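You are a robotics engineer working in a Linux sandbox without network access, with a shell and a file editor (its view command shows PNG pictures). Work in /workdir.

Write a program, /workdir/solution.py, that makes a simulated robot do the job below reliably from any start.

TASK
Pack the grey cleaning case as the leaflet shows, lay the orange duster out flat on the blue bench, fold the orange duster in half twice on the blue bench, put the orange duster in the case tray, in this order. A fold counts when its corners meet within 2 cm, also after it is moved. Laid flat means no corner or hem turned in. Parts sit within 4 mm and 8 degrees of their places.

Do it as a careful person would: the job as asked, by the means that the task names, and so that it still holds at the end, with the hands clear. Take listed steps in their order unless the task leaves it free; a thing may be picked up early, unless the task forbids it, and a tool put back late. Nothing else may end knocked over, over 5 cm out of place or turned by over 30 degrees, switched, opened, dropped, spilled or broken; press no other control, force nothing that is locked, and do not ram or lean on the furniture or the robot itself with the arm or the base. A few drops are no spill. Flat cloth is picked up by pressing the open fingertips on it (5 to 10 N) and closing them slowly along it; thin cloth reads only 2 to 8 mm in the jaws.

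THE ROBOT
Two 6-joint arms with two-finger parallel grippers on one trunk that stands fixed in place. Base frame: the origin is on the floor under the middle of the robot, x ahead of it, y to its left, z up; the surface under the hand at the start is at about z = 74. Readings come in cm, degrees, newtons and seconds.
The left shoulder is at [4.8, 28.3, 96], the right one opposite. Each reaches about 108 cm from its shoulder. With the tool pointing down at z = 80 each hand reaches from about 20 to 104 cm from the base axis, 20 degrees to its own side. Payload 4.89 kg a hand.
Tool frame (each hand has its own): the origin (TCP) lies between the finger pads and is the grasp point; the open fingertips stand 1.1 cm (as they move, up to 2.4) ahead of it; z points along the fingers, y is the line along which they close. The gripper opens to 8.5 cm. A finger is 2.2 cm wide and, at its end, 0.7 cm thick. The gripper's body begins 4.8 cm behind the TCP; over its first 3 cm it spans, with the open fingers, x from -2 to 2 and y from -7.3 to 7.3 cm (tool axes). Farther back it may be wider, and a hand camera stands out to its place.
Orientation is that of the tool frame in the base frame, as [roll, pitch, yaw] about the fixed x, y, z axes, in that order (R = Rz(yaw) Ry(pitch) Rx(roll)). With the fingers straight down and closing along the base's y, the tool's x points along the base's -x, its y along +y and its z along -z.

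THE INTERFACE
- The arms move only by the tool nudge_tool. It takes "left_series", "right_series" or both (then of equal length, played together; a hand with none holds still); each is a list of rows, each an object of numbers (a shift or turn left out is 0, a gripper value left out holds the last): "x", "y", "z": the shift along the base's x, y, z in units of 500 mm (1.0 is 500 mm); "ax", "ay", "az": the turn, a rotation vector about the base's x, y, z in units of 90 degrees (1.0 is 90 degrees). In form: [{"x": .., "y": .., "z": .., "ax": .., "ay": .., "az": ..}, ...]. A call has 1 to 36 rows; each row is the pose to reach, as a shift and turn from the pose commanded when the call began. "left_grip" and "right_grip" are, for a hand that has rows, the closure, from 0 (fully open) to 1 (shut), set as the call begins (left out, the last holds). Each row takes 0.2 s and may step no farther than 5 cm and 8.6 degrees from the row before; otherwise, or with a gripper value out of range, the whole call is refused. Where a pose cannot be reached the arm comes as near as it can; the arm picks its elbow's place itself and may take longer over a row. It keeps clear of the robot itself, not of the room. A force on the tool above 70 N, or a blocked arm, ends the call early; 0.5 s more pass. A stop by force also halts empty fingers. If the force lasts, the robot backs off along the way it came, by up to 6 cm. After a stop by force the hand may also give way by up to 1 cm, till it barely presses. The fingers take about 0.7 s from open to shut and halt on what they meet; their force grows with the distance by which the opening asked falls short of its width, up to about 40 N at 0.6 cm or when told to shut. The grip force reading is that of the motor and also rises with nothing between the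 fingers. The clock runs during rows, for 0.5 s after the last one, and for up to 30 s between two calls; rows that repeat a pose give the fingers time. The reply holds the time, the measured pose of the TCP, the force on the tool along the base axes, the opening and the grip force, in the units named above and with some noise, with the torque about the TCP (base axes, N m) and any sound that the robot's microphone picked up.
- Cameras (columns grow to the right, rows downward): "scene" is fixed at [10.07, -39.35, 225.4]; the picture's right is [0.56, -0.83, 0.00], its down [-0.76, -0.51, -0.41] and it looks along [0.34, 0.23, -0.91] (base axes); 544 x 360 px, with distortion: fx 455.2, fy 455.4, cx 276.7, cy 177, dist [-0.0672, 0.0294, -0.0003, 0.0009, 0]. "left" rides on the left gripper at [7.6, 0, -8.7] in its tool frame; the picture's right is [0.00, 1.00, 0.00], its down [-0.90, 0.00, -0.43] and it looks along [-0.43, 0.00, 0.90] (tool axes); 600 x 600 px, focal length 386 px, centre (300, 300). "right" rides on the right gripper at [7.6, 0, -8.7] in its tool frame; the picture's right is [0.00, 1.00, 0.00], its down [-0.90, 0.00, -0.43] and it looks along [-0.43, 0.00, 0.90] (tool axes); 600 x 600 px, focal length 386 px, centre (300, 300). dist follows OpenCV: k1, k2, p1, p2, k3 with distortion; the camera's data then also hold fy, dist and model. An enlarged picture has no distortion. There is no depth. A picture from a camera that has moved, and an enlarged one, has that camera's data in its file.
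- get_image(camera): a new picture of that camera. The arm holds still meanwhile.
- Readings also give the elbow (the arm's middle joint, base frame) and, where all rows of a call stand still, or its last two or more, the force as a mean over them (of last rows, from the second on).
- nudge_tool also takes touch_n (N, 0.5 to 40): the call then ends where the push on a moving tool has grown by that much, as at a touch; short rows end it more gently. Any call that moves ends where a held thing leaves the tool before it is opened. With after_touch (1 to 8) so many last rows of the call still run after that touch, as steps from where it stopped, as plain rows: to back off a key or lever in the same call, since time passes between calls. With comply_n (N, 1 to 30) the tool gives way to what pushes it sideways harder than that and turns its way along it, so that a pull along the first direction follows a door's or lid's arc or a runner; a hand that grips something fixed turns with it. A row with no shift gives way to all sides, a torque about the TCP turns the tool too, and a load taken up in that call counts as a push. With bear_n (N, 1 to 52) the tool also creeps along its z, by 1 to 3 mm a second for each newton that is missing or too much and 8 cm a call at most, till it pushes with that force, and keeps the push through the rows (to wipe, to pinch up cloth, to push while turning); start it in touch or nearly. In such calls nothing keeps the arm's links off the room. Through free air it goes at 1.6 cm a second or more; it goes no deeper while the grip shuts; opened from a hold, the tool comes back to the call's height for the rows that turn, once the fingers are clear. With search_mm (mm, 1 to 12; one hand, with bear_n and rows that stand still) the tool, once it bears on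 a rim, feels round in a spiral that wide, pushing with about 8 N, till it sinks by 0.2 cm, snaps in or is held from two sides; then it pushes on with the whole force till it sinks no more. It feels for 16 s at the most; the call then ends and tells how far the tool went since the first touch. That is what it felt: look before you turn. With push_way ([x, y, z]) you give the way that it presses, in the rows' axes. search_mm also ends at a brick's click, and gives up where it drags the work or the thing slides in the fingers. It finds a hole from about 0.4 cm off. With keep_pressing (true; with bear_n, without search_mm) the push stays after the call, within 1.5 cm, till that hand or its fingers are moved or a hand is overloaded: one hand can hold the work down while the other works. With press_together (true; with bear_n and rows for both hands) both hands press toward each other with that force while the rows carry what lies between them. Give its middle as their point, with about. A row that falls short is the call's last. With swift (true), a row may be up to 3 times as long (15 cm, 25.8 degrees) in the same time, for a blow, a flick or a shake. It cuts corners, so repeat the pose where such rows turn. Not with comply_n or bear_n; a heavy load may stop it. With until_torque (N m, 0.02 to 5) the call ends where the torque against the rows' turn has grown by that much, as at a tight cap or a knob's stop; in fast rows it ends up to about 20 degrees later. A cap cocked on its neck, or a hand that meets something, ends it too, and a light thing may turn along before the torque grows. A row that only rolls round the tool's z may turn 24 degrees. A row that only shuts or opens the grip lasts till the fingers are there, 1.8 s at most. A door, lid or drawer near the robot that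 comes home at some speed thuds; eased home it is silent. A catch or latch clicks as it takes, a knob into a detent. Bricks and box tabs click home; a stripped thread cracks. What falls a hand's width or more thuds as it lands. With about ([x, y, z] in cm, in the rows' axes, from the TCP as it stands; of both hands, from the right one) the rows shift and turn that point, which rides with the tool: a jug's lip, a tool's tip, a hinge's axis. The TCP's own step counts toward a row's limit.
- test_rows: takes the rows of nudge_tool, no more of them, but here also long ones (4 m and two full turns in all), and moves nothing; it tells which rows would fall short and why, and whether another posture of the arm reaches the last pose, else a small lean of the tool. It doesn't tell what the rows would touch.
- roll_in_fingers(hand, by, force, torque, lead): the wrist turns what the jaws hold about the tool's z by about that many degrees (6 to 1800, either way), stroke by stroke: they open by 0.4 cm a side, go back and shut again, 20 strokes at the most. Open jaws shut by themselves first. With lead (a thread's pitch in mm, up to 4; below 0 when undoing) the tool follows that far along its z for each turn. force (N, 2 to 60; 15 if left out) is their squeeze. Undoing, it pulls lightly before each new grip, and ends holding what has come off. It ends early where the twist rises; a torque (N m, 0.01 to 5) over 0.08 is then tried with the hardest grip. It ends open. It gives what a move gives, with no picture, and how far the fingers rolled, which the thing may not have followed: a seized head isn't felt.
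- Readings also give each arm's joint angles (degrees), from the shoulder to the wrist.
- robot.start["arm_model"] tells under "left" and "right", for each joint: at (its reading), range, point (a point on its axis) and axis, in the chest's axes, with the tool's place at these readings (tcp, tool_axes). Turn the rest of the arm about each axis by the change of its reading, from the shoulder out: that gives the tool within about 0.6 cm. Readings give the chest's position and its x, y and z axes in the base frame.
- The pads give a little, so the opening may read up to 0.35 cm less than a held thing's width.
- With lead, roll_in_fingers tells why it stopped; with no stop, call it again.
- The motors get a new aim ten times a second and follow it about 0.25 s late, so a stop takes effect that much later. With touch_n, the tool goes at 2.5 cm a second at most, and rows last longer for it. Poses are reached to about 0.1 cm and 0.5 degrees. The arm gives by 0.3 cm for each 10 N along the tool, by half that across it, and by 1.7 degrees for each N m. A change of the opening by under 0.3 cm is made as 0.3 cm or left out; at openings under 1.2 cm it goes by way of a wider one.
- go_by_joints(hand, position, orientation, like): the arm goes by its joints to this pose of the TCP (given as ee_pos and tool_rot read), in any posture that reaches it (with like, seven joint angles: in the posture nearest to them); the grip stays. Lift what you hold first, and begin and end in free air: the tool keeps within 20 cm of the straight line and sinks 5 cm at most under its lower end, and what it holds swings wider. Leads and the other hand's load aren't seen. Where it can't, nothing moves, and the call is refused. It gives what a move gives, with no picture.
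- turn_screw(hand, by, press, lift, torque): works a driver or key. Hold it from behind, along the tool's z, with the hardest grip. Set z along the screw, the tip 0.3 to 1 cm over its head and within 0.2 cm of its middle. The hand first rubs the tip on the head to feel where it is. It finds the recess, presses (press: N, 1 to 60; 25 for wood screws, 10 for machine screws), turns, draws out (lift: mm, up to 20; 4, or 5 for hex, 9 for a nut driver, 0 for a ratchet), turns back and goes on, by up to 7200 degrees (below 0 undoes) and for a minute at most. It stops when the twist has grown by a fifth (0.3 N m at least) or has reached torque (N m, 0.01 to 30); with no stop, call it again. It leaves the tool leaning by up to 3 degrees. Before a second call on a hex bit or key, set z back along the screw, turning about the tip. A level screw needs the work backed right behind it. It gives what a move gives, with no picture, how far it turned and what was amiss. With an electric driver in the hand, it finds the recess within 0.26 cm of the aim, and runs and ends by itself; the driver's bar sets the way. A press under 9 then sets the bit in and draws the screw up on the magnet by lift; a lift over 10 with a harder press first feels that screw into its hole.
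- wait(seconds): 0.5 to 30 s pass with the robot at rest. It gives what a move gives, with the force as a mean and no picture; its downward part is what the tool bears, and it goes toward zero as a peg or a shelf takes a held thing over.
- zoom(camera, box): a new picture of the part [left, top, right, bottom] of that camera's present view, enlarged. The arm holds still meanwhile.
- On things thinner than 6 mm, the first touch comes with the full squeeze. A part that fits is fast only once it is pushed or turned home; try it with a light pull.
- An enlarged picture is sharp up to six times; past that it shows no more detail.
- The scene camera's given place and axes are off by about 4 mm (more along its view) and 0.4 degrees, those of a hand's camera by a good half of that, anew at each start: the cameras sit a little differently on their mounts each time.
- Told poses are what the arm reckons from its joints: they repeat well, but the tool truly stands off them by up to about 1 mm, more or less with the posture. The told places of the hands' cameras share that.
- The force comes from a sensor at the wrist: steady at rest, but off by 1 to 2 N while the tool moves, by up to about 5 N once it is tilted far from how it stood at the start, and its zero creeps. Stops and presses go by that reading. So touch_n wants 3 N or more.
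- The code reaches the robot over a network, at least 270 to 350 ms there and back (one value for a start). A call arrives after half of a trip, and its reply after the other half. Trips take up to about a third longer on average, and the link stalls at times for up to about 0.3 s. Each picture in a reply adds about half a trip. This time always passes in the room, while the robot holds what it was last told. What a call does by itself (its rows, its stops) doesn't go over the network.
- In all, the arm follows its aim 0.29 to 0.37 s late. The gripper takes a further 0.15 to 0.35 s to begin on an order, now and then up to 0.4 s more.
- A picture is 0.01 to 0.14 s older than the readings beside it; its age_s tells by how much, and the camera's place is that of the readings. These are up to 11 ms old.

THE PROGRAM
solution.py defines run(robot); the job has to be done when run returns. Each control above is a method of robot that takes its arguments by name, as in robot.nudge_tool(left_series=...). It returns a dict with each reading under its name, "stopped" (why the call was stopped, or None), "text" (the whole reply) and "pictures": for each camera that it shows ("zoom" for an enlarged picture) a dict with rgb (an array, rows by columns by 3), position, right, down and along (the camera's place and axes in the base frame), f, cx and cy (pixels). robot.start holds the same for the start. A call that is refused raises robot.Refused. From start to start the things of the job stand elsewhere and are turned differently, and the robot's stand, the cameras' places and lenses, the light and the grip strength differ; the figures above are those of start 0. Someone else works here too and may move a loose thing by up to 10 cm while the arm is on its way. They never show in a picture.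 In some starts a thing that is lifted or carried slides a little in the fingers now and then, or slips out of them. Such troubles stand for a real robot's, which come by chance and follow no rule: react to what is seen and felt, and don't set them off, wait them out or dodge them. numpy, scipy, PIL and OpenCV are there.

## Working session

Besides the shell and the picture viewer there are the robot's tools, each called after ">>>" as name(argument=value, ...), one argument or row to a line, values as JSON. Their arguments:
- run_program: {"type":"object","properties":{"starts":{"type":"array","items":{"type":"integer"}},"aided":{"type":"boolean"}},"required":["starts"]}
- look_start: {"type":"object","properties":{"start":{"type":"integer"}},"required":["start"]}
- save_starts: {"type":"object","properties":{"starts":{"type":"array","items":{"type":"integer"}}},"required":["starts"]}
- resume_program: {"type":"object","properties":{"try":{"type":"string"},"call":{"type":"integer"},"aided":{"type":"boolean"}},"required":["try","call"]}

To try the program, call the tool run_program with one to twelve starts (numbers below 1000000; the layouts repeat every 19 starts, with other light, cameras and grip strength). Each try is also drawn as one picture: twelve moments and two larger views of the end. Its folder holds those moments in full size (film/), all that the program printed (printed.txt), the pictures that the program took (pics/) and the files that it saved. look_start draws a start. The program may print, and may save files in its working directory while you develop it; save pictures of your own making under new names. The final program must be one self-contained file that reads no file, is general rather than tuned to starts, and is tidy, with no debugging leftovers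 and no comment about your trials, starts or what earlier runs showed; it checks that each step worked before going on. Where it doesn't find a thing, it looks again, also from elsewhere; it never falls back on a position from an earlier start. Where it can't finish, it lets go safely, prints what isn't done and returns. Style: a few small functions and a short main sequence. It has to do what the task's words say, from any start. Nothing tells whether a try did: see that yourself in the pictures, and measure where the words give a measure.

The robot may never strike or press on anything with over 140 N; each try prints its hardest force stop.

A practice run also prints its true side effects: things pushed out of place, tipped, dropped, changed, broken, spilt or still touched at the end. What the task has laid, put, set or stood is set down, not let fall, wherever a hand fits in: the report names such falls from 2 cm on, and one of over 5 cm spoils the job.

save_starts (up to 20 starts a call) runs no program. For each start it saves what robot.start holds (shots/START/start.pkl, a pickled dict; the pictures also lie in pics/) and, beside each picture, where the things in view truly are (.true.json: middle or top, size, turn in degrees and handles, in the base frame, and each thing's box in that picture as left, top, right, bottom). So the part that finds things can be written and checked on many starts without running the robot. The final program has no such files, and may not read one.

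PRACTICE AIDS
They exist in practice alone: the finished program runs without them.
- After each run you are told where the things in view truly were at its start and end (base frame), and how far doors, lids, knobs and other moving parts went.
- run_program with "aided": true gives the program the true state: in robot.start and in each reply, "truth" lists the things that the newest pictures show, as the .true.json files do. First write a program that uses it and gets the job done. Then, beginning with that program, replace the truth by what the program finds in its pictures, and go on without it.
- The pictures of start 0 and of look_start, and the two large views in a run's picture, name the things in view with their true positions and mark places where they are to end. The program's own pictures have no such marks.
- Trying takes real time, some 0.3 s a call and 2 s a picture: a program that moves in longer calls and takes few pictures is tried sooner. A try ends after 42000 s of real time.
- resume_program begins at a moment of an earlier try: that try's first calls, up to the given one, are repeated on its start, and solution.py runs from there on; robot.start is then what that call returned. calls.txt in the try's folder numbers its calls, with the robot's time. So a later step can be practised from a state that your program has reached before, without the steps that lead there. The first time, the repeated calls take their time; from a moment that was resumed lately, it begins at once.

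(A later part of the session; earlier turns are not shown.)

>>> run_program(
  starts=[0,1,3,4,6,8,9,11],
  aided=true,
)

```text
start 0: the program ran to its end; ended at 104 s after 46 calls; force stops 0; side effects: ck can on the floor; picture: runs/006_start0/film.png
truly, at the start (base frame, cm): contact cleaner can middle [36.7, 38.3, 80.2], turned 99.0 degrees; swab tube middle [36.3, 12.9, 78.4], turned 127.0 degrees; polish jar middle [40.7, -2.4, 76.7], turned -133.0 degrees; dusting brush middle [48.4, 22.5, 74.8], turned -128.0 degrees; spirit bottle middle [43.9, 13.0, 78.1], turned -72.0 degrees; dial oil vial middle [49.8, -7.9, 77.9], turned -105.0 degrees; orange duster middle [60.5, 20.9, 75.8], its own corners [[56.3, 20.9, 74.1], [57.4, 9.4, 74.7], [54.6, 17.8, 76.2], [69.0, 28.7, 74.1]], 22% lying open; blue bench top [69.8, -13.5, 74.0], turned -90.0 degrees; case tray top [49.7, -44.0, 74.4], turned -90.0 degrees; grey cleaning case middle [53.3, -44.0, 75.8], turned -90.0 degrees; leaflet middle [87.8, -42.9, 87.3], turned -101.0 degrees
truly, at the end (base frame, cm): contact cleaner can middle [47.3, -57.5, 2.3], turned 116.0 degrees; swab tube middle [36.3, 12.9, 78.4], turned 127.0 degrees; polish jar middle [40.7, -2.4, 76.7], turned -133.0 degrees; dusting brush middle [48.4, 22.5, 74.8], turned -128.0 degrees; spirit bottle middle [43.9, 13.0, 78.1], turned -72.0 degrees; dial oil vial middle [49.8, -7.9, 77.9], turned -105.0 degrees; orange duster middle [60.5, 20.9, 75.8], its own corners [[56.3, 20.9, 74.1], [57.4, 9.4, 74.7], [54.6, 17.8, 76.2], [69.0, 28.7, 74.1]], 22% lying open; blue bench top [69.8, -13.5, 74.0], turned -90.0 degrees; case tray top [49.7, -44.1, 74.4], turned -90.0 degrees
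not done: the contact cleaner can is not in sight

start 1: the program ran to its end; ended at 889 s after 326 calls; force stops 0; side effects: none; picture: runs/006_start1/film.png
truly, at the start (base frame, cm): contact cleaner can middle [49.5, 24.0, 80.2], turned -93.0 degrees; swab tube middle [60.4, 14.9, 78.4], turned -42.0 degrees; polish jar middle [41.0, 25.6, 76.7], turned 8.0 degrees; dusting brush middle [50.6, 35.9, 74.8], turned -91.0 degrees; spirit bottle middle [42.7, 39.6, 78.1], turned -165.0 degrees; dial oil vial middle [40.6, 17.8, 77.9], turned -119.0 degrees; orange duster middle [66.6, 31.3, 76.0], its own corners [[61.9, 30.1, 74.1], [69.9, 23.9, 74.1], [62.1, 25.6, 79.4], [71.8, 44.1, 74.3]], 24% lying open; blue bench top [69.8, 1.5, 74.0], turned -90.0 degrees; case tray top [49.7, -29.0, 74.4], turned -90.0 degrees; grey cleaning case middle [53.3, -29.0, 75.8], turned -90.0 degrees; leaflet middle [86.7, -23.3, 87.3], turned -72.0 degrees
truly, at the end (base frame, cm): contact cleaner can middle [63.8, -19.4, 80.8], turned -123.0 degrees; swab tube middle [63.6, -23.9, 79.0], turned -41.0 degrees; polish jar middle [63.6, -28.3, 77.4], turned 7.0 degrees; dusting brush middle [63.5, -37.7, 78.2], turned 180.0 degrees; spirit bottle middle [53.0, -5.0, 78.1], turned 120.0 degrees; dial oil vial middle [40.6, 17.8, 77.9], turned -119.0 degrees; orange duster middle [66.6, 31.3, 76.0], its own corners [[61.9, 30.1, 74.1], [69.9, 23.9, 74.1], [62.1, 25.6, 79.4], [71.8, 44.1, 74.3]], 24% lying open; blue bench top [69.8, 1.5, 74.0], turned -90.0 degrees; grey cleaning case middle [53.3, -29.0, 75.8], turned -90.0 degrees; leaflet middle [86.7, -23.3, 87.3], turned -72.0 degrees
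not done: the spirit bottle is not packed

start 3: the program ran to its end; ended at 869 s after 314 calls; force stops 0; side effects: none; picture: runs/006_start3/film.png
truly, at the start (base frame, cm): contact cleaner can middle [49.1, 33.6, 80.2], turned -89.0 degrees; swab tube middle [44.9, 0.9, 78.4], turned 133.0 degrees; polish jar middle [57.0, 7.4, 76.7], turned 74.0 degrees; dusting brush middle [56.8, 24.8, 74.8], turned -117.0 degrees; spirit bottle middle [50.3, 40.6, 78.1], turned 8.0 degrees; dial oil vial middle [51.6, 16.1, 77.9], turned -91.0 degrees; orange duster middle [69.6, 23.5, 76.1], its own corners [[65.3, 21.3, 74.1], [71.4, 15.5, 74.1], [63.8, 23.5, 74.7], [72.0, 34.8, 74.1]], 23% lying open; blue bench top [74.8, -3.5, 74.0], turned -90.0 degrees; case tray top [54.7, -34.0, 74.4], turned -90.0 degrees; grey cleaning case middle [58.3, -34.0, 75.8], turned -90.0 degrees; leaflet middle [87.1, -39.0, 87.3], turned -87.0 degrees
truly, at the end (base frame, cm): contact cleaner can middle [68.7, -24.4, 80.8], turned -33.0 degrees; swab tube middle [68.7, -28.9, 79.0], turned 125.0 degrees; polish jar middle [68.6, -33.3, 77.4], turned 74.0 degrees; dusting brush middle [68.9, -42.3, 78.4], turned -70.0 degrees; spirit bottle middle [59.0, -9.6, 78.1], turned 170.0 degrees; dial oil vial middle [51.6, 16.1, 77.9], turned -91.0 degrees; orange duster middle [69.6, 23.5, 76.1], its own corners [[65.3, 21.3, 74.1], [71.4, 15.5, 74.1], [63.8, 23.5, 74.7], [72.0, 34.8, 74.1]], 23% lying open; blue bench top [74.8, -3.5, 74.0], turned -90.0 degrees; case tray top [54.7, -34.0, 74.4], turned -90.0 degrees; grey cleaning case middle [58.3, -34.0, 75.8], turned -90.0 degrees; leaflet middle [87.1, -39.0, 87.3], turned -87.0 degrees
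not done: the spirit bottle is not packed

start 4: the program ran to its end; ended at 1032 s after 367 calls; force stops 0; side effects: none; picture: runs/006_start4/film.png
truly, at the start (base frame, cm): contact cleaner can middle [41.2, 48.8, 80.2], turned 16.0 degrees; swab tube middle [57.1, 14.3, 78.4], turned 71.0 degrees; polish jar middle [53.2, 8.3, 76.7], turned 114.0 degrees; dusting brush middle [52.2, 35.9, 74.8], turned -76.0 degrees; spirit bottle middle [44.1, 38.8, 78.1], turned 20.0 degrees; dial oil vial middle [54.1, 27.3, 77.9], turned -90.0 degrees; orange duster middle [65.6, 38.1, 76.1], its own corners [[61.2, 39.3, 74.1], [64.4, 28.3, 74.1], [59.3, 35.7, 76.6], [73.4, 48.2, 74.5]], 20% lying open; blue bench top [69.8, 1.5, 74.0], turned -90.0 degrees; case tray top [49.7, -29.0, 74.4], turned -90.0 degrees; grey cleaning case middle [53.3, -29.0, 75.8], turned -90.0 degrees; leaflet middle [79.4, -28.3, 87.3], turned -91.0 degrees
truly, at the end (base frame, cm): contact cleaner can middle [63.1, -19.0, 80.9], turned 168.0 degrees; swab tube middle [63.3, -23.6, 79.0], turned 72.0 degrees; polish jar middle [63.3, -27.9, 77.4], turned 112.0 degrees; dusting brush middle [63.6, -36.9, 78.4], turned -84.0 degrees; spirit bottle middle [51.6, -5.2, 78.1], turned 102.0 degrees; dial oil vial middle [54.1, 27.3, 77.9], turned -90.0 degrees; orange duster middle [65.6, 38.1, 76.1], its own corners [[61.2, 39.3, 74.1], [64.4, 28.3, 74.1], [59.3, 35.7, 76.6], [73.4, 48.2, 74.5]], 20% lying open; blue bench top [69.8, 1.5, 74.0], turned -90.0 degrees; case tray top [49.5, -28.8, 74.4], turned -89.0 degrees; grey cleaning case middle [53.1, -28.8, 75.8], turned -89.0 degrees; leaflet middle [79.4, -28.3, 87.3], turned -91.0 degrees
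not done: the spirit bottle is not packed

start 6: the program ran to its end; ended at 678 s after 259 calls; force stops 0; side effects: none; picture: runs/006_start6/film.png
truly, at the start (base frame, cm): contact cleaner can middle [70.4, 41.8, 80.2], turned 47.0 degrees; swab tube middle [66.6, 11.9, 78.4], turned 165.0 degrees; polish jar middle [56.5, 39.6, 76.7], turned -58.0 degrees; dusting brush middle [69.3, 27.7, 74.8], turned -85.0 degrees; spirit bottle middle [58.3, 20.2, 78.1], turned -130.0 degrees; dial oil vial middle [63.1, 1.7, 77.9], turned -122.0 degrees; orange duster middle [79.5, 34.2, 76.2], its own corners [[73.8, 33.9, 74.1], [78.8, 23.9, 74.1], [74.2, 30.8, 76.8], [86.4, 45.2, 74.1]], 23% lying open; blue bench top [84.8, -3.5, 74.0], turned -90.0 degrees; case tray top [64.7, -34.0, 74.4], turned -90.0 degrees; grey cleaning case middle [68.3, -34.0, 75.8], turned -90.0 degrees
truly, at the end (base frame, cm): contact cleaner can middle [79.0, -24.3, 80.8], turned -86.0 degrees; swab tube middle [78.9, -28.9, 79.0], turned 164.0 degrees; polish jar middle [78.8, -33.2, 77.4], turned -13.0 degrees; dusting brush middle [88.6, -39.4, 74.6], turned 171.0 degrees; spirit bottle middle [78.6, -40.9, 78.7], turned -132.0 degrees; dial oil vial middle [78.5, -44.5, 78.5], turned -122.0 degrees; orange duster middle [63.4, 4.9, 74.5], its own corners [[71.5, -11.7, 74.1], [56.6, -8.3, 75.0], [58.0, 19.0, 74.5], [78.9, 17.0, 74.1]], 70% lying open; blue bench top [84.8, -3.5, 74.0], turned -90.0 degrees; case tray top [64.9, -33.7, 74.4], turned -91.0 degrees; grey cleaning case middle [68.5, -33.8, 75.8], turned -91.0 degrees
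packed 585.8

start 8: the program ran to its end; ended at 896 s after 326 calls; force stops 0; side effects: none; picture: runs/006_start8/film.png
truly, at the start (base frame, cm): contact cleaner can middle [57.0, 30.1, 80.2], turned 4.0 degrees; swab tube middle [57.6, 1.8, 78.4], turned -130.0 degrees; polish jar middle [56.9, 40.9, 76.7], turned 18.0 degrees; dusting brush middle [65.6, 30.0, 74.8], turned -78.0 degrees; spirit bottle middle [71.0, 39.5, 78.1], turned 9.0 degrees; dial oil vial middle [58.2, -4.0, 77.9], turned -83.0 degrees; orange duster middle [79.9, 22.9, 75.6], its own corners [[75.7, 23.4, 74.1], [78.6, 13.8, 74.1], [72.0, 23.4, 74.1], [89.0, 33.4, 74.1]], 23% lying open; blue bench top [84.8, -8.5, 74.0], turned -90.0 degrees; case tray top [64.7, -39.0, 74.4], turned -90.0 degrees
truly, at the end (base frame, cm): contact cleaner can middle [78.4, -29.2, 80.8], turned -58.0 degrees; swab tube middle [78.5, -33.7, 79.0], turned -128.0 degrees; polish jar middle [78.5, -38.1, 77.4], turned -11.0 degrees; dusting brush middle [78.7, -47.1, 78.4], turned -81.0 degrees; spirit bottle middle [67.8, -15.1, 78.1], turned 124.0 degrees; dial oil vial middle [58.2, -4.0, 77.9], turned -83.0 degrees; orange duster middle [79.9, 22.9, 75.6], its own corners [[75.7, 23.4, 74.1], [78.6, 13.8, 74.1], [72.0, 23.4, 74.1], [89.0, 33.4, 74.1]], 23% lying open; blue bench top [84.8, -8.5, 74.0], turned -90.0 degrees; grey cleaning case middle [68.2, -38.9, 75.8], turned -90.0 degrees; leaflet middle [97.4, -34.2, 87.3], turned -89.0 degrees
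not done: the spirit bottle is not packed

start 9: the program ran to its end; ended at 881 s after 314 calls; force stops 0; side effects: none; picture: runs/006_start9/film.png
truly, at the start (base frame, cm): contact cleaner can middle [37.2, 42.9, 80.2], turned -151.0 degrees; swab tube middle [47.3, 30.1, 78.4], turned 97.0 degrees; polish jar middle [48.7, -7.9, 76.7], turned -124.0 degrees; dusting brush middle [36.9, 19.3, 74.8], turned -76.0 degrees; spirit bottle middle [40.2, 3.6, 78.1], turned 159.0 degrees; dial oil vial middle [36.3, -4.8, 77.9], turned -75.0 degrees; orange duster middle [63.4, 23.4, 75.8], its own corners [[58.1, 24.2, 74.1], [58.5, 13.0, 74.3], [62.9, 25.0, 76.2], [71.5, 34.2, 74.2]], 26% lying open; blue bench top [64.8, -8.5, 74.0], turned -90.0 degrees; case tray top [44.7, -39.0, 74.4], turned -90.0 degrees; grey cleaning case middle [48.3, -39.0, 75.8], turned -90.0 degrees; leaflet middle [79.0, -42.1, 87.3], turned -78.0 degrees
truly, at the end (base frame, cm): contact cleaner can middle [58.5, -29.4, 80.8], turned 133.0 degrees; swab tube middle [58.6, -33.9, 79.0], turned -172.0 degrees; polish jar middle [58.6, -38.3, 77.4], turned -124.0 degrees; dusting brush middle [58.5, -47.3, 78.4], turned -103.0 degrees; spirit bottle middle [47.6, -15.0, 78.1], turned 34.0 degrees; dial oil vial middle [36.3, -4.8, 77.9], turned -75.0 degrees; orange duster middle [63.4, 23.4, 75.8], its own corners [[58.1, 24.2, 74.1], [58.5, 13.0, 74.3], [62.9, 25.0, 76.2], [71.5, 34.2, 74.2]], 26% lying open; blue bench top [64.8, -8.5, 74.0], turned -90.0 degrees; case tray top [44.7, -39.0, 74.4], turned -90.0 degrees; grey cleaning case middle [48.3, -39.0, 75.8], turned -90.0 degrees; leaflet middle [79.0, -42.1, 87.3], turned -78.0 degrees
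not done: the spirit bottle is not packed

start 11: the program ran to its end; ended at 561 s after 247 calls; force stops 0; side effects: none; picture: runs/006_start11/film.png
truly, at the start (base frame, cm): contact cleaner can middle [53.3, 28.5, 80.2], turned 115.0 degrees; swab tube middle [57.6, -3.9, 78.4], turned -156.0 degrees; polish jar middle [53.9, 8.9, 76.7], turned 18.0 degrees; dusting brush middle [62.6, 19.9, 74.8], turned -67.0 degrees; spirit bottle middle [69.9, 38.0, 78.1], turned 137.0 degrees; dial oil vial middle [56.1, -8.8, 77.9], turned -98.0 degrees; orange duster middle [75.5, 21.9, 76.3], its own corners [[70.4, 20.7, 74.1], [76.4, 11.8, 74.1], [75.9, 14.3, 79.2], [80.3, 35.0, 74.1]], 22% lying open; blue bench top [79.8, -13.5, 74.0], turned -90.0 degrees; case tray top [59.7, -44.0, 74.4], turned -90.0 degrees; grey cleaning case middle [63.3, -44.0, 75.8], turned -90.0 degrees; leaflet middle [94.7, -38.6, 87.3], turned -78.0 degrees
truly, at the end (base frame, cm): contact cleaner can middle [73.5, -34.1, 80.8], turned 146.0 degrees; swab tube middle [73.5, -38.7, 79.0], turned -149.0 degrees; polish jar middle [73.5, -43.1, 77.4], turned 14.0 degrees; dusting brush middle [63.9, -20.9, 74.6], turned -180.0 degrees; spirit bottle middle [69.9, 38.0, 78.1], turned 137.0 degrees; dial oil vial middle [56.1, -8.8, 77.9], turned -98.0 degrees; orange duster middle [75.5, 21.9, 76.3], its own corners [[70.4, 20.7, 74.1], [76.4, 11.8, 74.1], [75.9, 14.3, 79.2], [80.3, 35.0, 74.1]], 22% lying open; blue bench top [79.8, -13.5, 74.0], turned -90.0 degrees; case tray top [59.6, -43.9, 74.4], turned -90.0 degrees; grey cleaning case middle [63.2, -43.8, 75.8], turned -90.0 degrees; leaflet middle [94.7, -38.6, 87.3], turned -78.0 degrees
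not done: the dusting brush is not packed
```

```bash
cd /workdir; show(){ grep -E "^\[" runs/$1/log.txt | grep -vE "find |grasp|calib" | sed -e 's/ r[0-9]*\]/]/' | cut -c1-140; }; echo == 0; show 006_start0; echo == 1; show 006_start1 | head -36
```

```text
== 0
[31s #16] close look contact cleaner can 0.99 [36.54 38.19 80.22  0.  ]
[40s #19] gripped 4.49 39.6
[63s #29] close look contact cleaner can 0.98 [ 54.27 -20.88  80.22   0.  ]
[72s #32] gripped 4.44 38.8
[74s #33] STOP stopped in row 9 (right hand): the held thing left the tool
[74s #33] FAILED: the contact cleaner can did not get where it was carried 8.47 0.0
== 1
[32s #16] close look contact cleaner can 0.98 [49.62 23.96 80.22  0.  ]
[41s #19] gripped 4.45 37.1
[46s #21] in hand 0.58 -> 0.63 [0.38 0.26] true [-0.07  0.04 -0.07] 0
[46s #21] case [ 53.43 -29.02  -0.22] 0.2 [53.3, -29.0, 75.8]
[51s #23] lowered [ 0.06 -0.03  0.  ] [0.0, -1.2, 0.7]
[54s #26] seated 0.60 0.38
[67s #32] close look swab tube 0.99 [60.51 14.89 78.4   0.  ]
[74s #35] gripped 2.69 37.9
[78s #37] in hand 0.59 -> 0.60 [ 0.06 -0.26] true [-0.07  0.07 -0.03] 1
[78s #37] case [ 53.46 -28.98  -0.38] 0.22 [53.3, -29.0, 75.8]
[84s #39] lowered [ 0.02 -0.01  0.02] [-0.1, -0.4, 0.9]
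[87s #42] seated 0.20 0.15
[100s #48] close look polish jar 0.98 [41.11 25.64 76.75  0.  ]
[108s #51] gripped 0.0 31.2
[108s #51] FAILED: the right hand missed the polish jar 8.51 0.0
[121s #57] close look polish jar 0.98 [50.07 21.5  76.75  0.  ]
[129s #60] gripped 4.17 37.4
[134s #62] in hand 0.64 -> 0.65 [-0.12  0.09] true [-0.01  0.08 -0.02] 1
[134s #62] case [ 53.46 -29.    -0.2 ] 0.21 [53.3, -29.0, 75.8]
[139s #64] lowered [-0.03 -0.04  0.04] [-0.2, -0.8, -0.4]
[143s #67] seated 0.42 0.33
[156s #73] close look dusting brush 0.87 [ 50.75  35.81  74.8  -90.94]
[162s #76] gripped 1.2 37.2
[178s #81] gripped 1.2 37.7
[189s #86] in hand 0.45 -> 0.83 [0.5  2.14] true [-0.1  -0.08  0.08] 1
[189s #86] case [ 53.5  -28.99  -0.41] 0.26 [53.3, -29.0, 75.8]
[194s #88] lowered [ 0.04 -0.02  1.04] [0.3, -0.1, 0.3]
[198s #91] seated 0.24 0.16
[208s #96] close look spirit bottle 0.72 [42.84 39.68 78.1   0.  ]
[216s #99] gripped 3.25 37.6
[223s #101] in hand 0.02 -> 0.12 [-0.91  0.92] true [ 0.05  0.12 -0.02] 0
[223s #101] case [ 54.1  -27.97  -1.21] 0.06 [53.3, -29.0, 75.8]
[227s #103] lowered [ 0.04 -0.03  3.75] [-0.7, 0.6, 1.1]
[244s #104] searched [0.17 0.6  3.72]
[244s #104] FAILED: the spirit bottle did not go into its socket 8.51 3.25
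[266s #114] close look spirit bottle 0.95 [53.07 -4.94 78.1   0.  ]
```

```bash
cd /workdir; ls; ls runs; cat dev/mk.sh; cat dev/p0_core.py
```

```text
__pycache__
dev
pics
runs
shots
solution.py
start0
view
002_start7
003_start3
004_start11
004_start3
005_start0
005_start1
005_start10
005_start11
005_start2
005_start3
005_start4
005_start5
005_start6
005_start7
005_start8
005_start9
006_start0
006_start1
006_start11
006_start3
006_start4
006_start6
006_start8
006_start9
#!/bin/bash
cd /workdir/dev; cat p0_core.py p1_see.py p2_pack.py $( [ -f p3_cloth.py ] && echo p3_cloth.py ) devlog.py "$@" > ../solution.py; python3 -m py_compile ../solution.py && wc -l ../solution.py
"""Pack the cleaning case, lay the duster flat, fold it twice and put it in the case's tray.

Lengths are in cm and angles in degrees, in the robot's base frame. A tool pose is a pair
(position, Rotation).
"""
from collections import namedtuple
from copy import deepcopy
from itertools import combinations, product

import cv2
import numpy as np
from scipy.ndimage import distance_transform_edt, map_coordinates, maximum_filter
from scipy.optimize import least_squares
from scipy.spatial.transform import Rotation

BENCH_Z = 74.0
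UP = np.array([0.0, 0.0, 1.0])
HANDS = ("left", "right")
SIDE = {"left": 1, "right": -1}
OTHER = {"left": "right", "right": "left"}
OPEN = 8.5
ROW_TIME = 0.2


class Failed(Exception):
    """A step did not work and cannot be put right."""


# ---------------------------------------------------------------- geometry

def turn(axis, degrees):
    return Rotation.from_euler(axis, degrees, degrees=True)


DOWN = turn("y", 180)


def tool(yaw=0.0, tilt=0.0, roll=0.0):
    """Fingers down, closing across `yaw`; `tilt` points them along yaw, `roll` to its left."""
    return turn("z", yaw) * turn("y", -tilt) * turn("x", roll) * DOWN


def at(point, z):
    return np.array([point[0], point[1], z], float)


def heading(degrees):
    return np.array([np.cos(np.radians(degrees)), np.sin(np.radians(degrees)), 0.0])


def bearing(vector):
    return float(np.degrees(np.arctan2(vector[1], vector[0])))


def wrap(degrees, period=360):
    return (degrees + period / 2) % period - period / 2


def norm(vectors):
    return np.linalg.norm(vectors, axis=-1)


def unit(vector):
    return vector / max(norm(vector), 1e-9)


def swing(start, end):
    """The shortest rotation that takes one direction to another."""
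    return Rotation.align_vectors([end], [start])[0]


def ring(count):
    angles = np.arange(count) * 2 * np.pi / count
    return np.stack([np.cos(angles), np.sin(angles), 0 * angles], axis=1)


def tip_length(gap):
    """How far the fingertips stand ahead of the TCP at this opening."""
    return float(np.interp(gap, [0, 2, 4, 6, OPEN], [2.4, 2.4, 2.25, 1.9, 1.1]))


def climb(score, start, steps, halvings):
    """Pattern search for the maximum of `score`; returns the value and the place."""
    place, steps = np.array(start, float), np.array(steps, float)
    best = score(place)
    for _ in range(halvings):
        for _ in range(12):
            trials = [place + sign * move for move in np.diag(steps) if move.any() for sign in (1, -1)]
            values = [score(trial) for trial in trials]
            if max(values) <= best:
                break
            best, place = max(values), trials[int(np.argmax(values))]
        steps /= 2
    return best, place


def reaches(hand, position, rotation):
    """Whether the pose lies well inside the arm's reach and its wrist's range."""
    finger, side = rotation.apply(UP), SIDE[hand]
    wrist = position - 24.2 * finger - [6.0, 42.0 * side, 96.0]
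    distance = norm(wrist[:2])
    if distance < 24:
        return False
    shoulder = bearing(wrist) + side * np.degrees(np.arcsin(12.7 / distance))
    across = heading(shoulder + 90)
    forearm_end = wrist - 10 * unit(np.cross(finger, across))
    stretch = np.hypot(forearm_end @ heading(shoulder), forearm_end[2])
    twist = bearing(rotation.apply([0, 1, 0])) - 90
    return 16 < stretch < 79.5 and abs(wrap(twist) - shoulder) < 165 and abs(finger @ across) < 0.94


# ---------------------------------------------------------------- pictures

UNSEEN, BENCH, RED, GREEN, YELLOW, WHITE, BLUE, DARK, BROWN, ORANGE, GREY = range(11)


def log_colours(rgb):
    """Warmth (red over blue), greenness and lightness of each pixel, as logarithms."""
    red, green, blue = np.log(cv2.GaussianBlur(rgb.astype(np.float32), (0, 0), 0.9) + 4).transpose(2, 0, 1)
    return red - blue, green - (red + blue) / 2, (red + green + blue) / 3


def bench_tint(rgb):
    """Warmth and greenness of the blue bench as this camera shows it."""
    warm, green, light = log_colours(rgb)
    blue = (warm < -0.15) & (abs(green) < 0.1) & (light > np.median(light))
    return np.median(warm[blue]), np.median(green[blue])


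class View:
    """A hand camera's picture, placed in the base frame and sorted into colours."""

    def __init__(self, picture, tint, mount, hand_hulls):
        self.picture = picture
        self.focal, self.centre = picture["f"], np.array([picture["cx"], picture["cy"]]) - 0.5
        self.grey = cv2.GaussianBlur(picture["rgb"].astype(np.float32).mean(axis=2), (0, 0), 0.8)
        self.remount(mount)
        self.colours = self.sort_colours(tint)
        for hull in hand_hulls:
            self.fill(self.colours, hull, UNSEEN)

    def remount(self, mount):
        """Correct the told camera by a shift and a turn in its own axes."""
        told = np.array([self.picture[name] for name in ("right", "down", "along")])
        self.position = self.picture["position"] + mount[:3] @ told
        self.axes = Rotation.from_rotvec(mount[3:], degrees=True).as_matrix() @ told

    def sort_colours(self, tint):
        warm, green, light = log_colours(self.picture["rgb"])
        warm, green = warm - tint[0], green - tint[1]
        like_bench = (abs(warm) < 0.16) & (abs(green) < 0.06)
        lit = like_bench & (light > 4.2)
        light -= np.median(light[lit]) if lit.mean() > 0.02 else 5.0
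        rules = [
            (like_bench & (light > -0.85), BENCH),
            ((green > 0.09) & (warm < 0.35), GREEN),
            ((green < -0.09) & (warm < 0.05) & (light > -1.2), BLUE),
            ((green < -0.22) & (warm > 0.25), RED),
            ((warm > 0.85) & (green > -0.11) & (warm / 2 - green > 0.48), ORANGE),
            ((warm > 0.55) & (green > 0.0), YELLOW),
            ((warm > 0.5) & (green < -0.07) & (light < -0.3), BROWN),
            (light > -0.25, WHITE),
        ]
        return np.select(*zip(*rules), DARK).astype(np.uint8)

    def pixels(self, points):
        local = (np.asarray(points, float) - self.position) @ self.axes.T
        return self.centre + self.focal * local[..., :2] / np.maximum(local[..., 2:], 0.5)

    def rays(self, pixels):
        flat = (np.asarray(pixels, float) - self.centre) / self.focal
        return np.concatenate([flat, np.ones_like(flat[..., :1])], axis=-1) @ self.axes

    def on_level(self, pixels, z):
        """Where the pixels' rays meet the level plane at height z."""
        rays = self.rays(pixels)
        return self.position + rays * (z - self.position[2]) / np.minimum(rays[..., 2:], -1e-3)

    def ground(self, z):
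        """Where each pixel's ray meets the level plane at height z."""
        return self.on_level(np.moveaxis(np.indices(self.colours.shape)[::-1], 0, -1), z)

    def sample(self, image, points, order=0):
        """The image's values at these points of the room; 0 outside the picture."""
        pixels = self.pixels(points)
        return map_coordinates(image, [pixels[..., 1], pixels[..., 0]], order=order)

    def fill(self, image, points, value, origin=(0, 0)):
        """Paint the outline of a convex body into an image."""
        corners = np.clip((self.pixels(points) - origin) * 16, -1e5, 1e5)
        cv2.fillConvexPoly(image, cv2.convexHull(np.round(corners).astype(np.int32)), int(value), shift=4)


# ---------------------------------------------------------------- arms

class Rig:
    """Both arms and their cameras."""

    def __init__(self, robot):
        self.robot, self.state = robot, robot.start
        self.tint = {hand: bench_tint(robot.start["pictures"][hand]["rgb"]) for hand in HANDS}
        self.mount = {hand: np.zeros(6) for hand in HANDS}
        self.held = {}

    def position(self, hand):
        return np.array(self.state[f"{hand}_ee_pos"])

    def rotation(self, hand):
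        return Rotation.from_euler("xyz", self.state[f"{hand}_tool_rot"], degrees=True)

    def pose(self, hand):
        return self.position(hand), self.rotation(hand)

    def gap(self, hand):
        return self.state[f"{hand}_finger_gap"]

    def play(self, paths, gaps=None, **options):
        """Run through one pose a row for each hand; returns why it was stopped, if it was."""
        options.update({f"{hand}_grip": float(np.clip(1 - gap / OPEN, 0, 1)) for hand, gap in (gaps or {}).items()})
        for first in range(0, max(map(len, paths.values())), 36):
            for hand, path in paths.items():
                position, rotation = self.pose(hand)
                rows = [[*(p - position) / 50, *(r * rotation.inv()).as_rotvec(degrees=True) / 90]
                        for p, r in path[first:first + 36]]
                options[f"{hand}_series"] = [dict(zip(("x", "y", "z", "ax", "ay", "az"), map(float, row)))
                                             for row in rows]
            self.state = self.robot.nudge_tool(**options)
            if self.state["stopped"]:
                break
        return self.state["stopped"]

    def move(self, routes, speed=22.0, settle=0, **options):
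        """Take each hand through its list of poses, in step, starting and ending gently."""
        keys = {hand: np.array([[*p, *(r * DOWN.inv()).as_rotvec(degrees=True)] for p, r in [self.pose(hand), *route]])
                for hand, route in routes.items()}
        legs = np.diff(list(keys.values()), axis=1)
        rows = np.maximum(norm(legs[..., :3]) / speed, norm(legs[..., 3:]) / 39).max(axis=0) / ROW_TIME
        times = []
        for leg, count in enumerate(rows):
            ease_in = [0.4] if leg == 0 and count > 1 else []
            ease_out = [0.6, 0.25] if leg == len(rows) - 1 and count > 1 else []
            steps = np.array(ease_in + [1.0] * max(int(np.ceil(count - sum(ease_in + ease_out))), 1) + ease_out)
            times += list(leg + np.cumsum(steps) / steps.sum())
        times += [len(rows)] * settle
        paths = {}
        for hand, key in keys.items():
            values = np.stack([np.interp(times, range(len(key)), column) for column in key.T], axis=1)
            paths[hand] = [(value[:3], Rotation.from_rotvec(value[3:], degrees=True) * DOWN) for value in values]
        return self.play(paths, **options)

    def go(self, hand, *poses, gap=None, **options):
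        return self.move({hand: poses}, gaps=None if gap is None else {hand: gap}, **options)

    def shift(self, hand, offset, **options):
        return self.go(hand, (self.position(hand) + offset, self.rotation(hand)), **options)

    def grip(self, gaps, rows=1, **options):
        return self.play({hand: [self.pose(hand)] * rows for hand in gaps}, gaps, **options)

    def hulls(self, hand):
        """Convex bodies that cover the gripper, to mask it in pictures."""
        position, rotation = self.pose(hand)
        half, tip = self.gap(hand) / 2, tip_length(self.gap(hand))
        bodies = [product((-2.5, 2.5), (-4.2, 4.2), (-7.8, -4.6))]
        for side in (1, -1):
            bodies.append(product((-1.3, 1.3), (side * (half - 0.2), side * (half + 1.1)), (tip + 0.2, tip - 4)))
            bodies.append([*product((-2.1, 2.1), (side * (half - 0.2), side * (half + 3.2)), (tip - 3.7,)),
                           *product((-2.1, 2.1), (side * 0.5, side * 7.5), (-6.5,))])
        return [position + rotation.apply(list(body)) for body in bodies]

    def look(self, hand, box=None):
        if box is None:
            picture = self.robot.get_image(camera=hand)["pictures"][hand]
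        else:
            picture = self.robot.zoom(camera=hand, box=box)["pictures"]["zoom"]
        return View(picture, self.tint[hand], self.mount[hand], self.hulls(hand))

    def look_at(self, hand, points, margin=25):
        """An enlarged picture that holds these points."""
        position, rotation = self.pose(hand)
        local = rotation.inv().apply(np.reshape(points, (-1, 3)) - position) - [7.6, 0, -8.7]
        local = local @ np.array([[0, 1, 0], [-0.902, 0, -0.431], [-0.431, 0, 0.902]]).T
        pixels = 300 + self.robot.start["pictures"][hand]["f"] * local[:, :2] / local[:, 2:]
        half = float(np.clip(np.ptp(pixels, axis=0).max() / 2 + margin, 60, 300))
        middle = np.clip((pixels.min(axis=0) + pixels.max(axis=0)) / 2, half, 600 - half)
        return self.look(hand, [int(value) for value in (*(middle - half), *(middle + half))])
```

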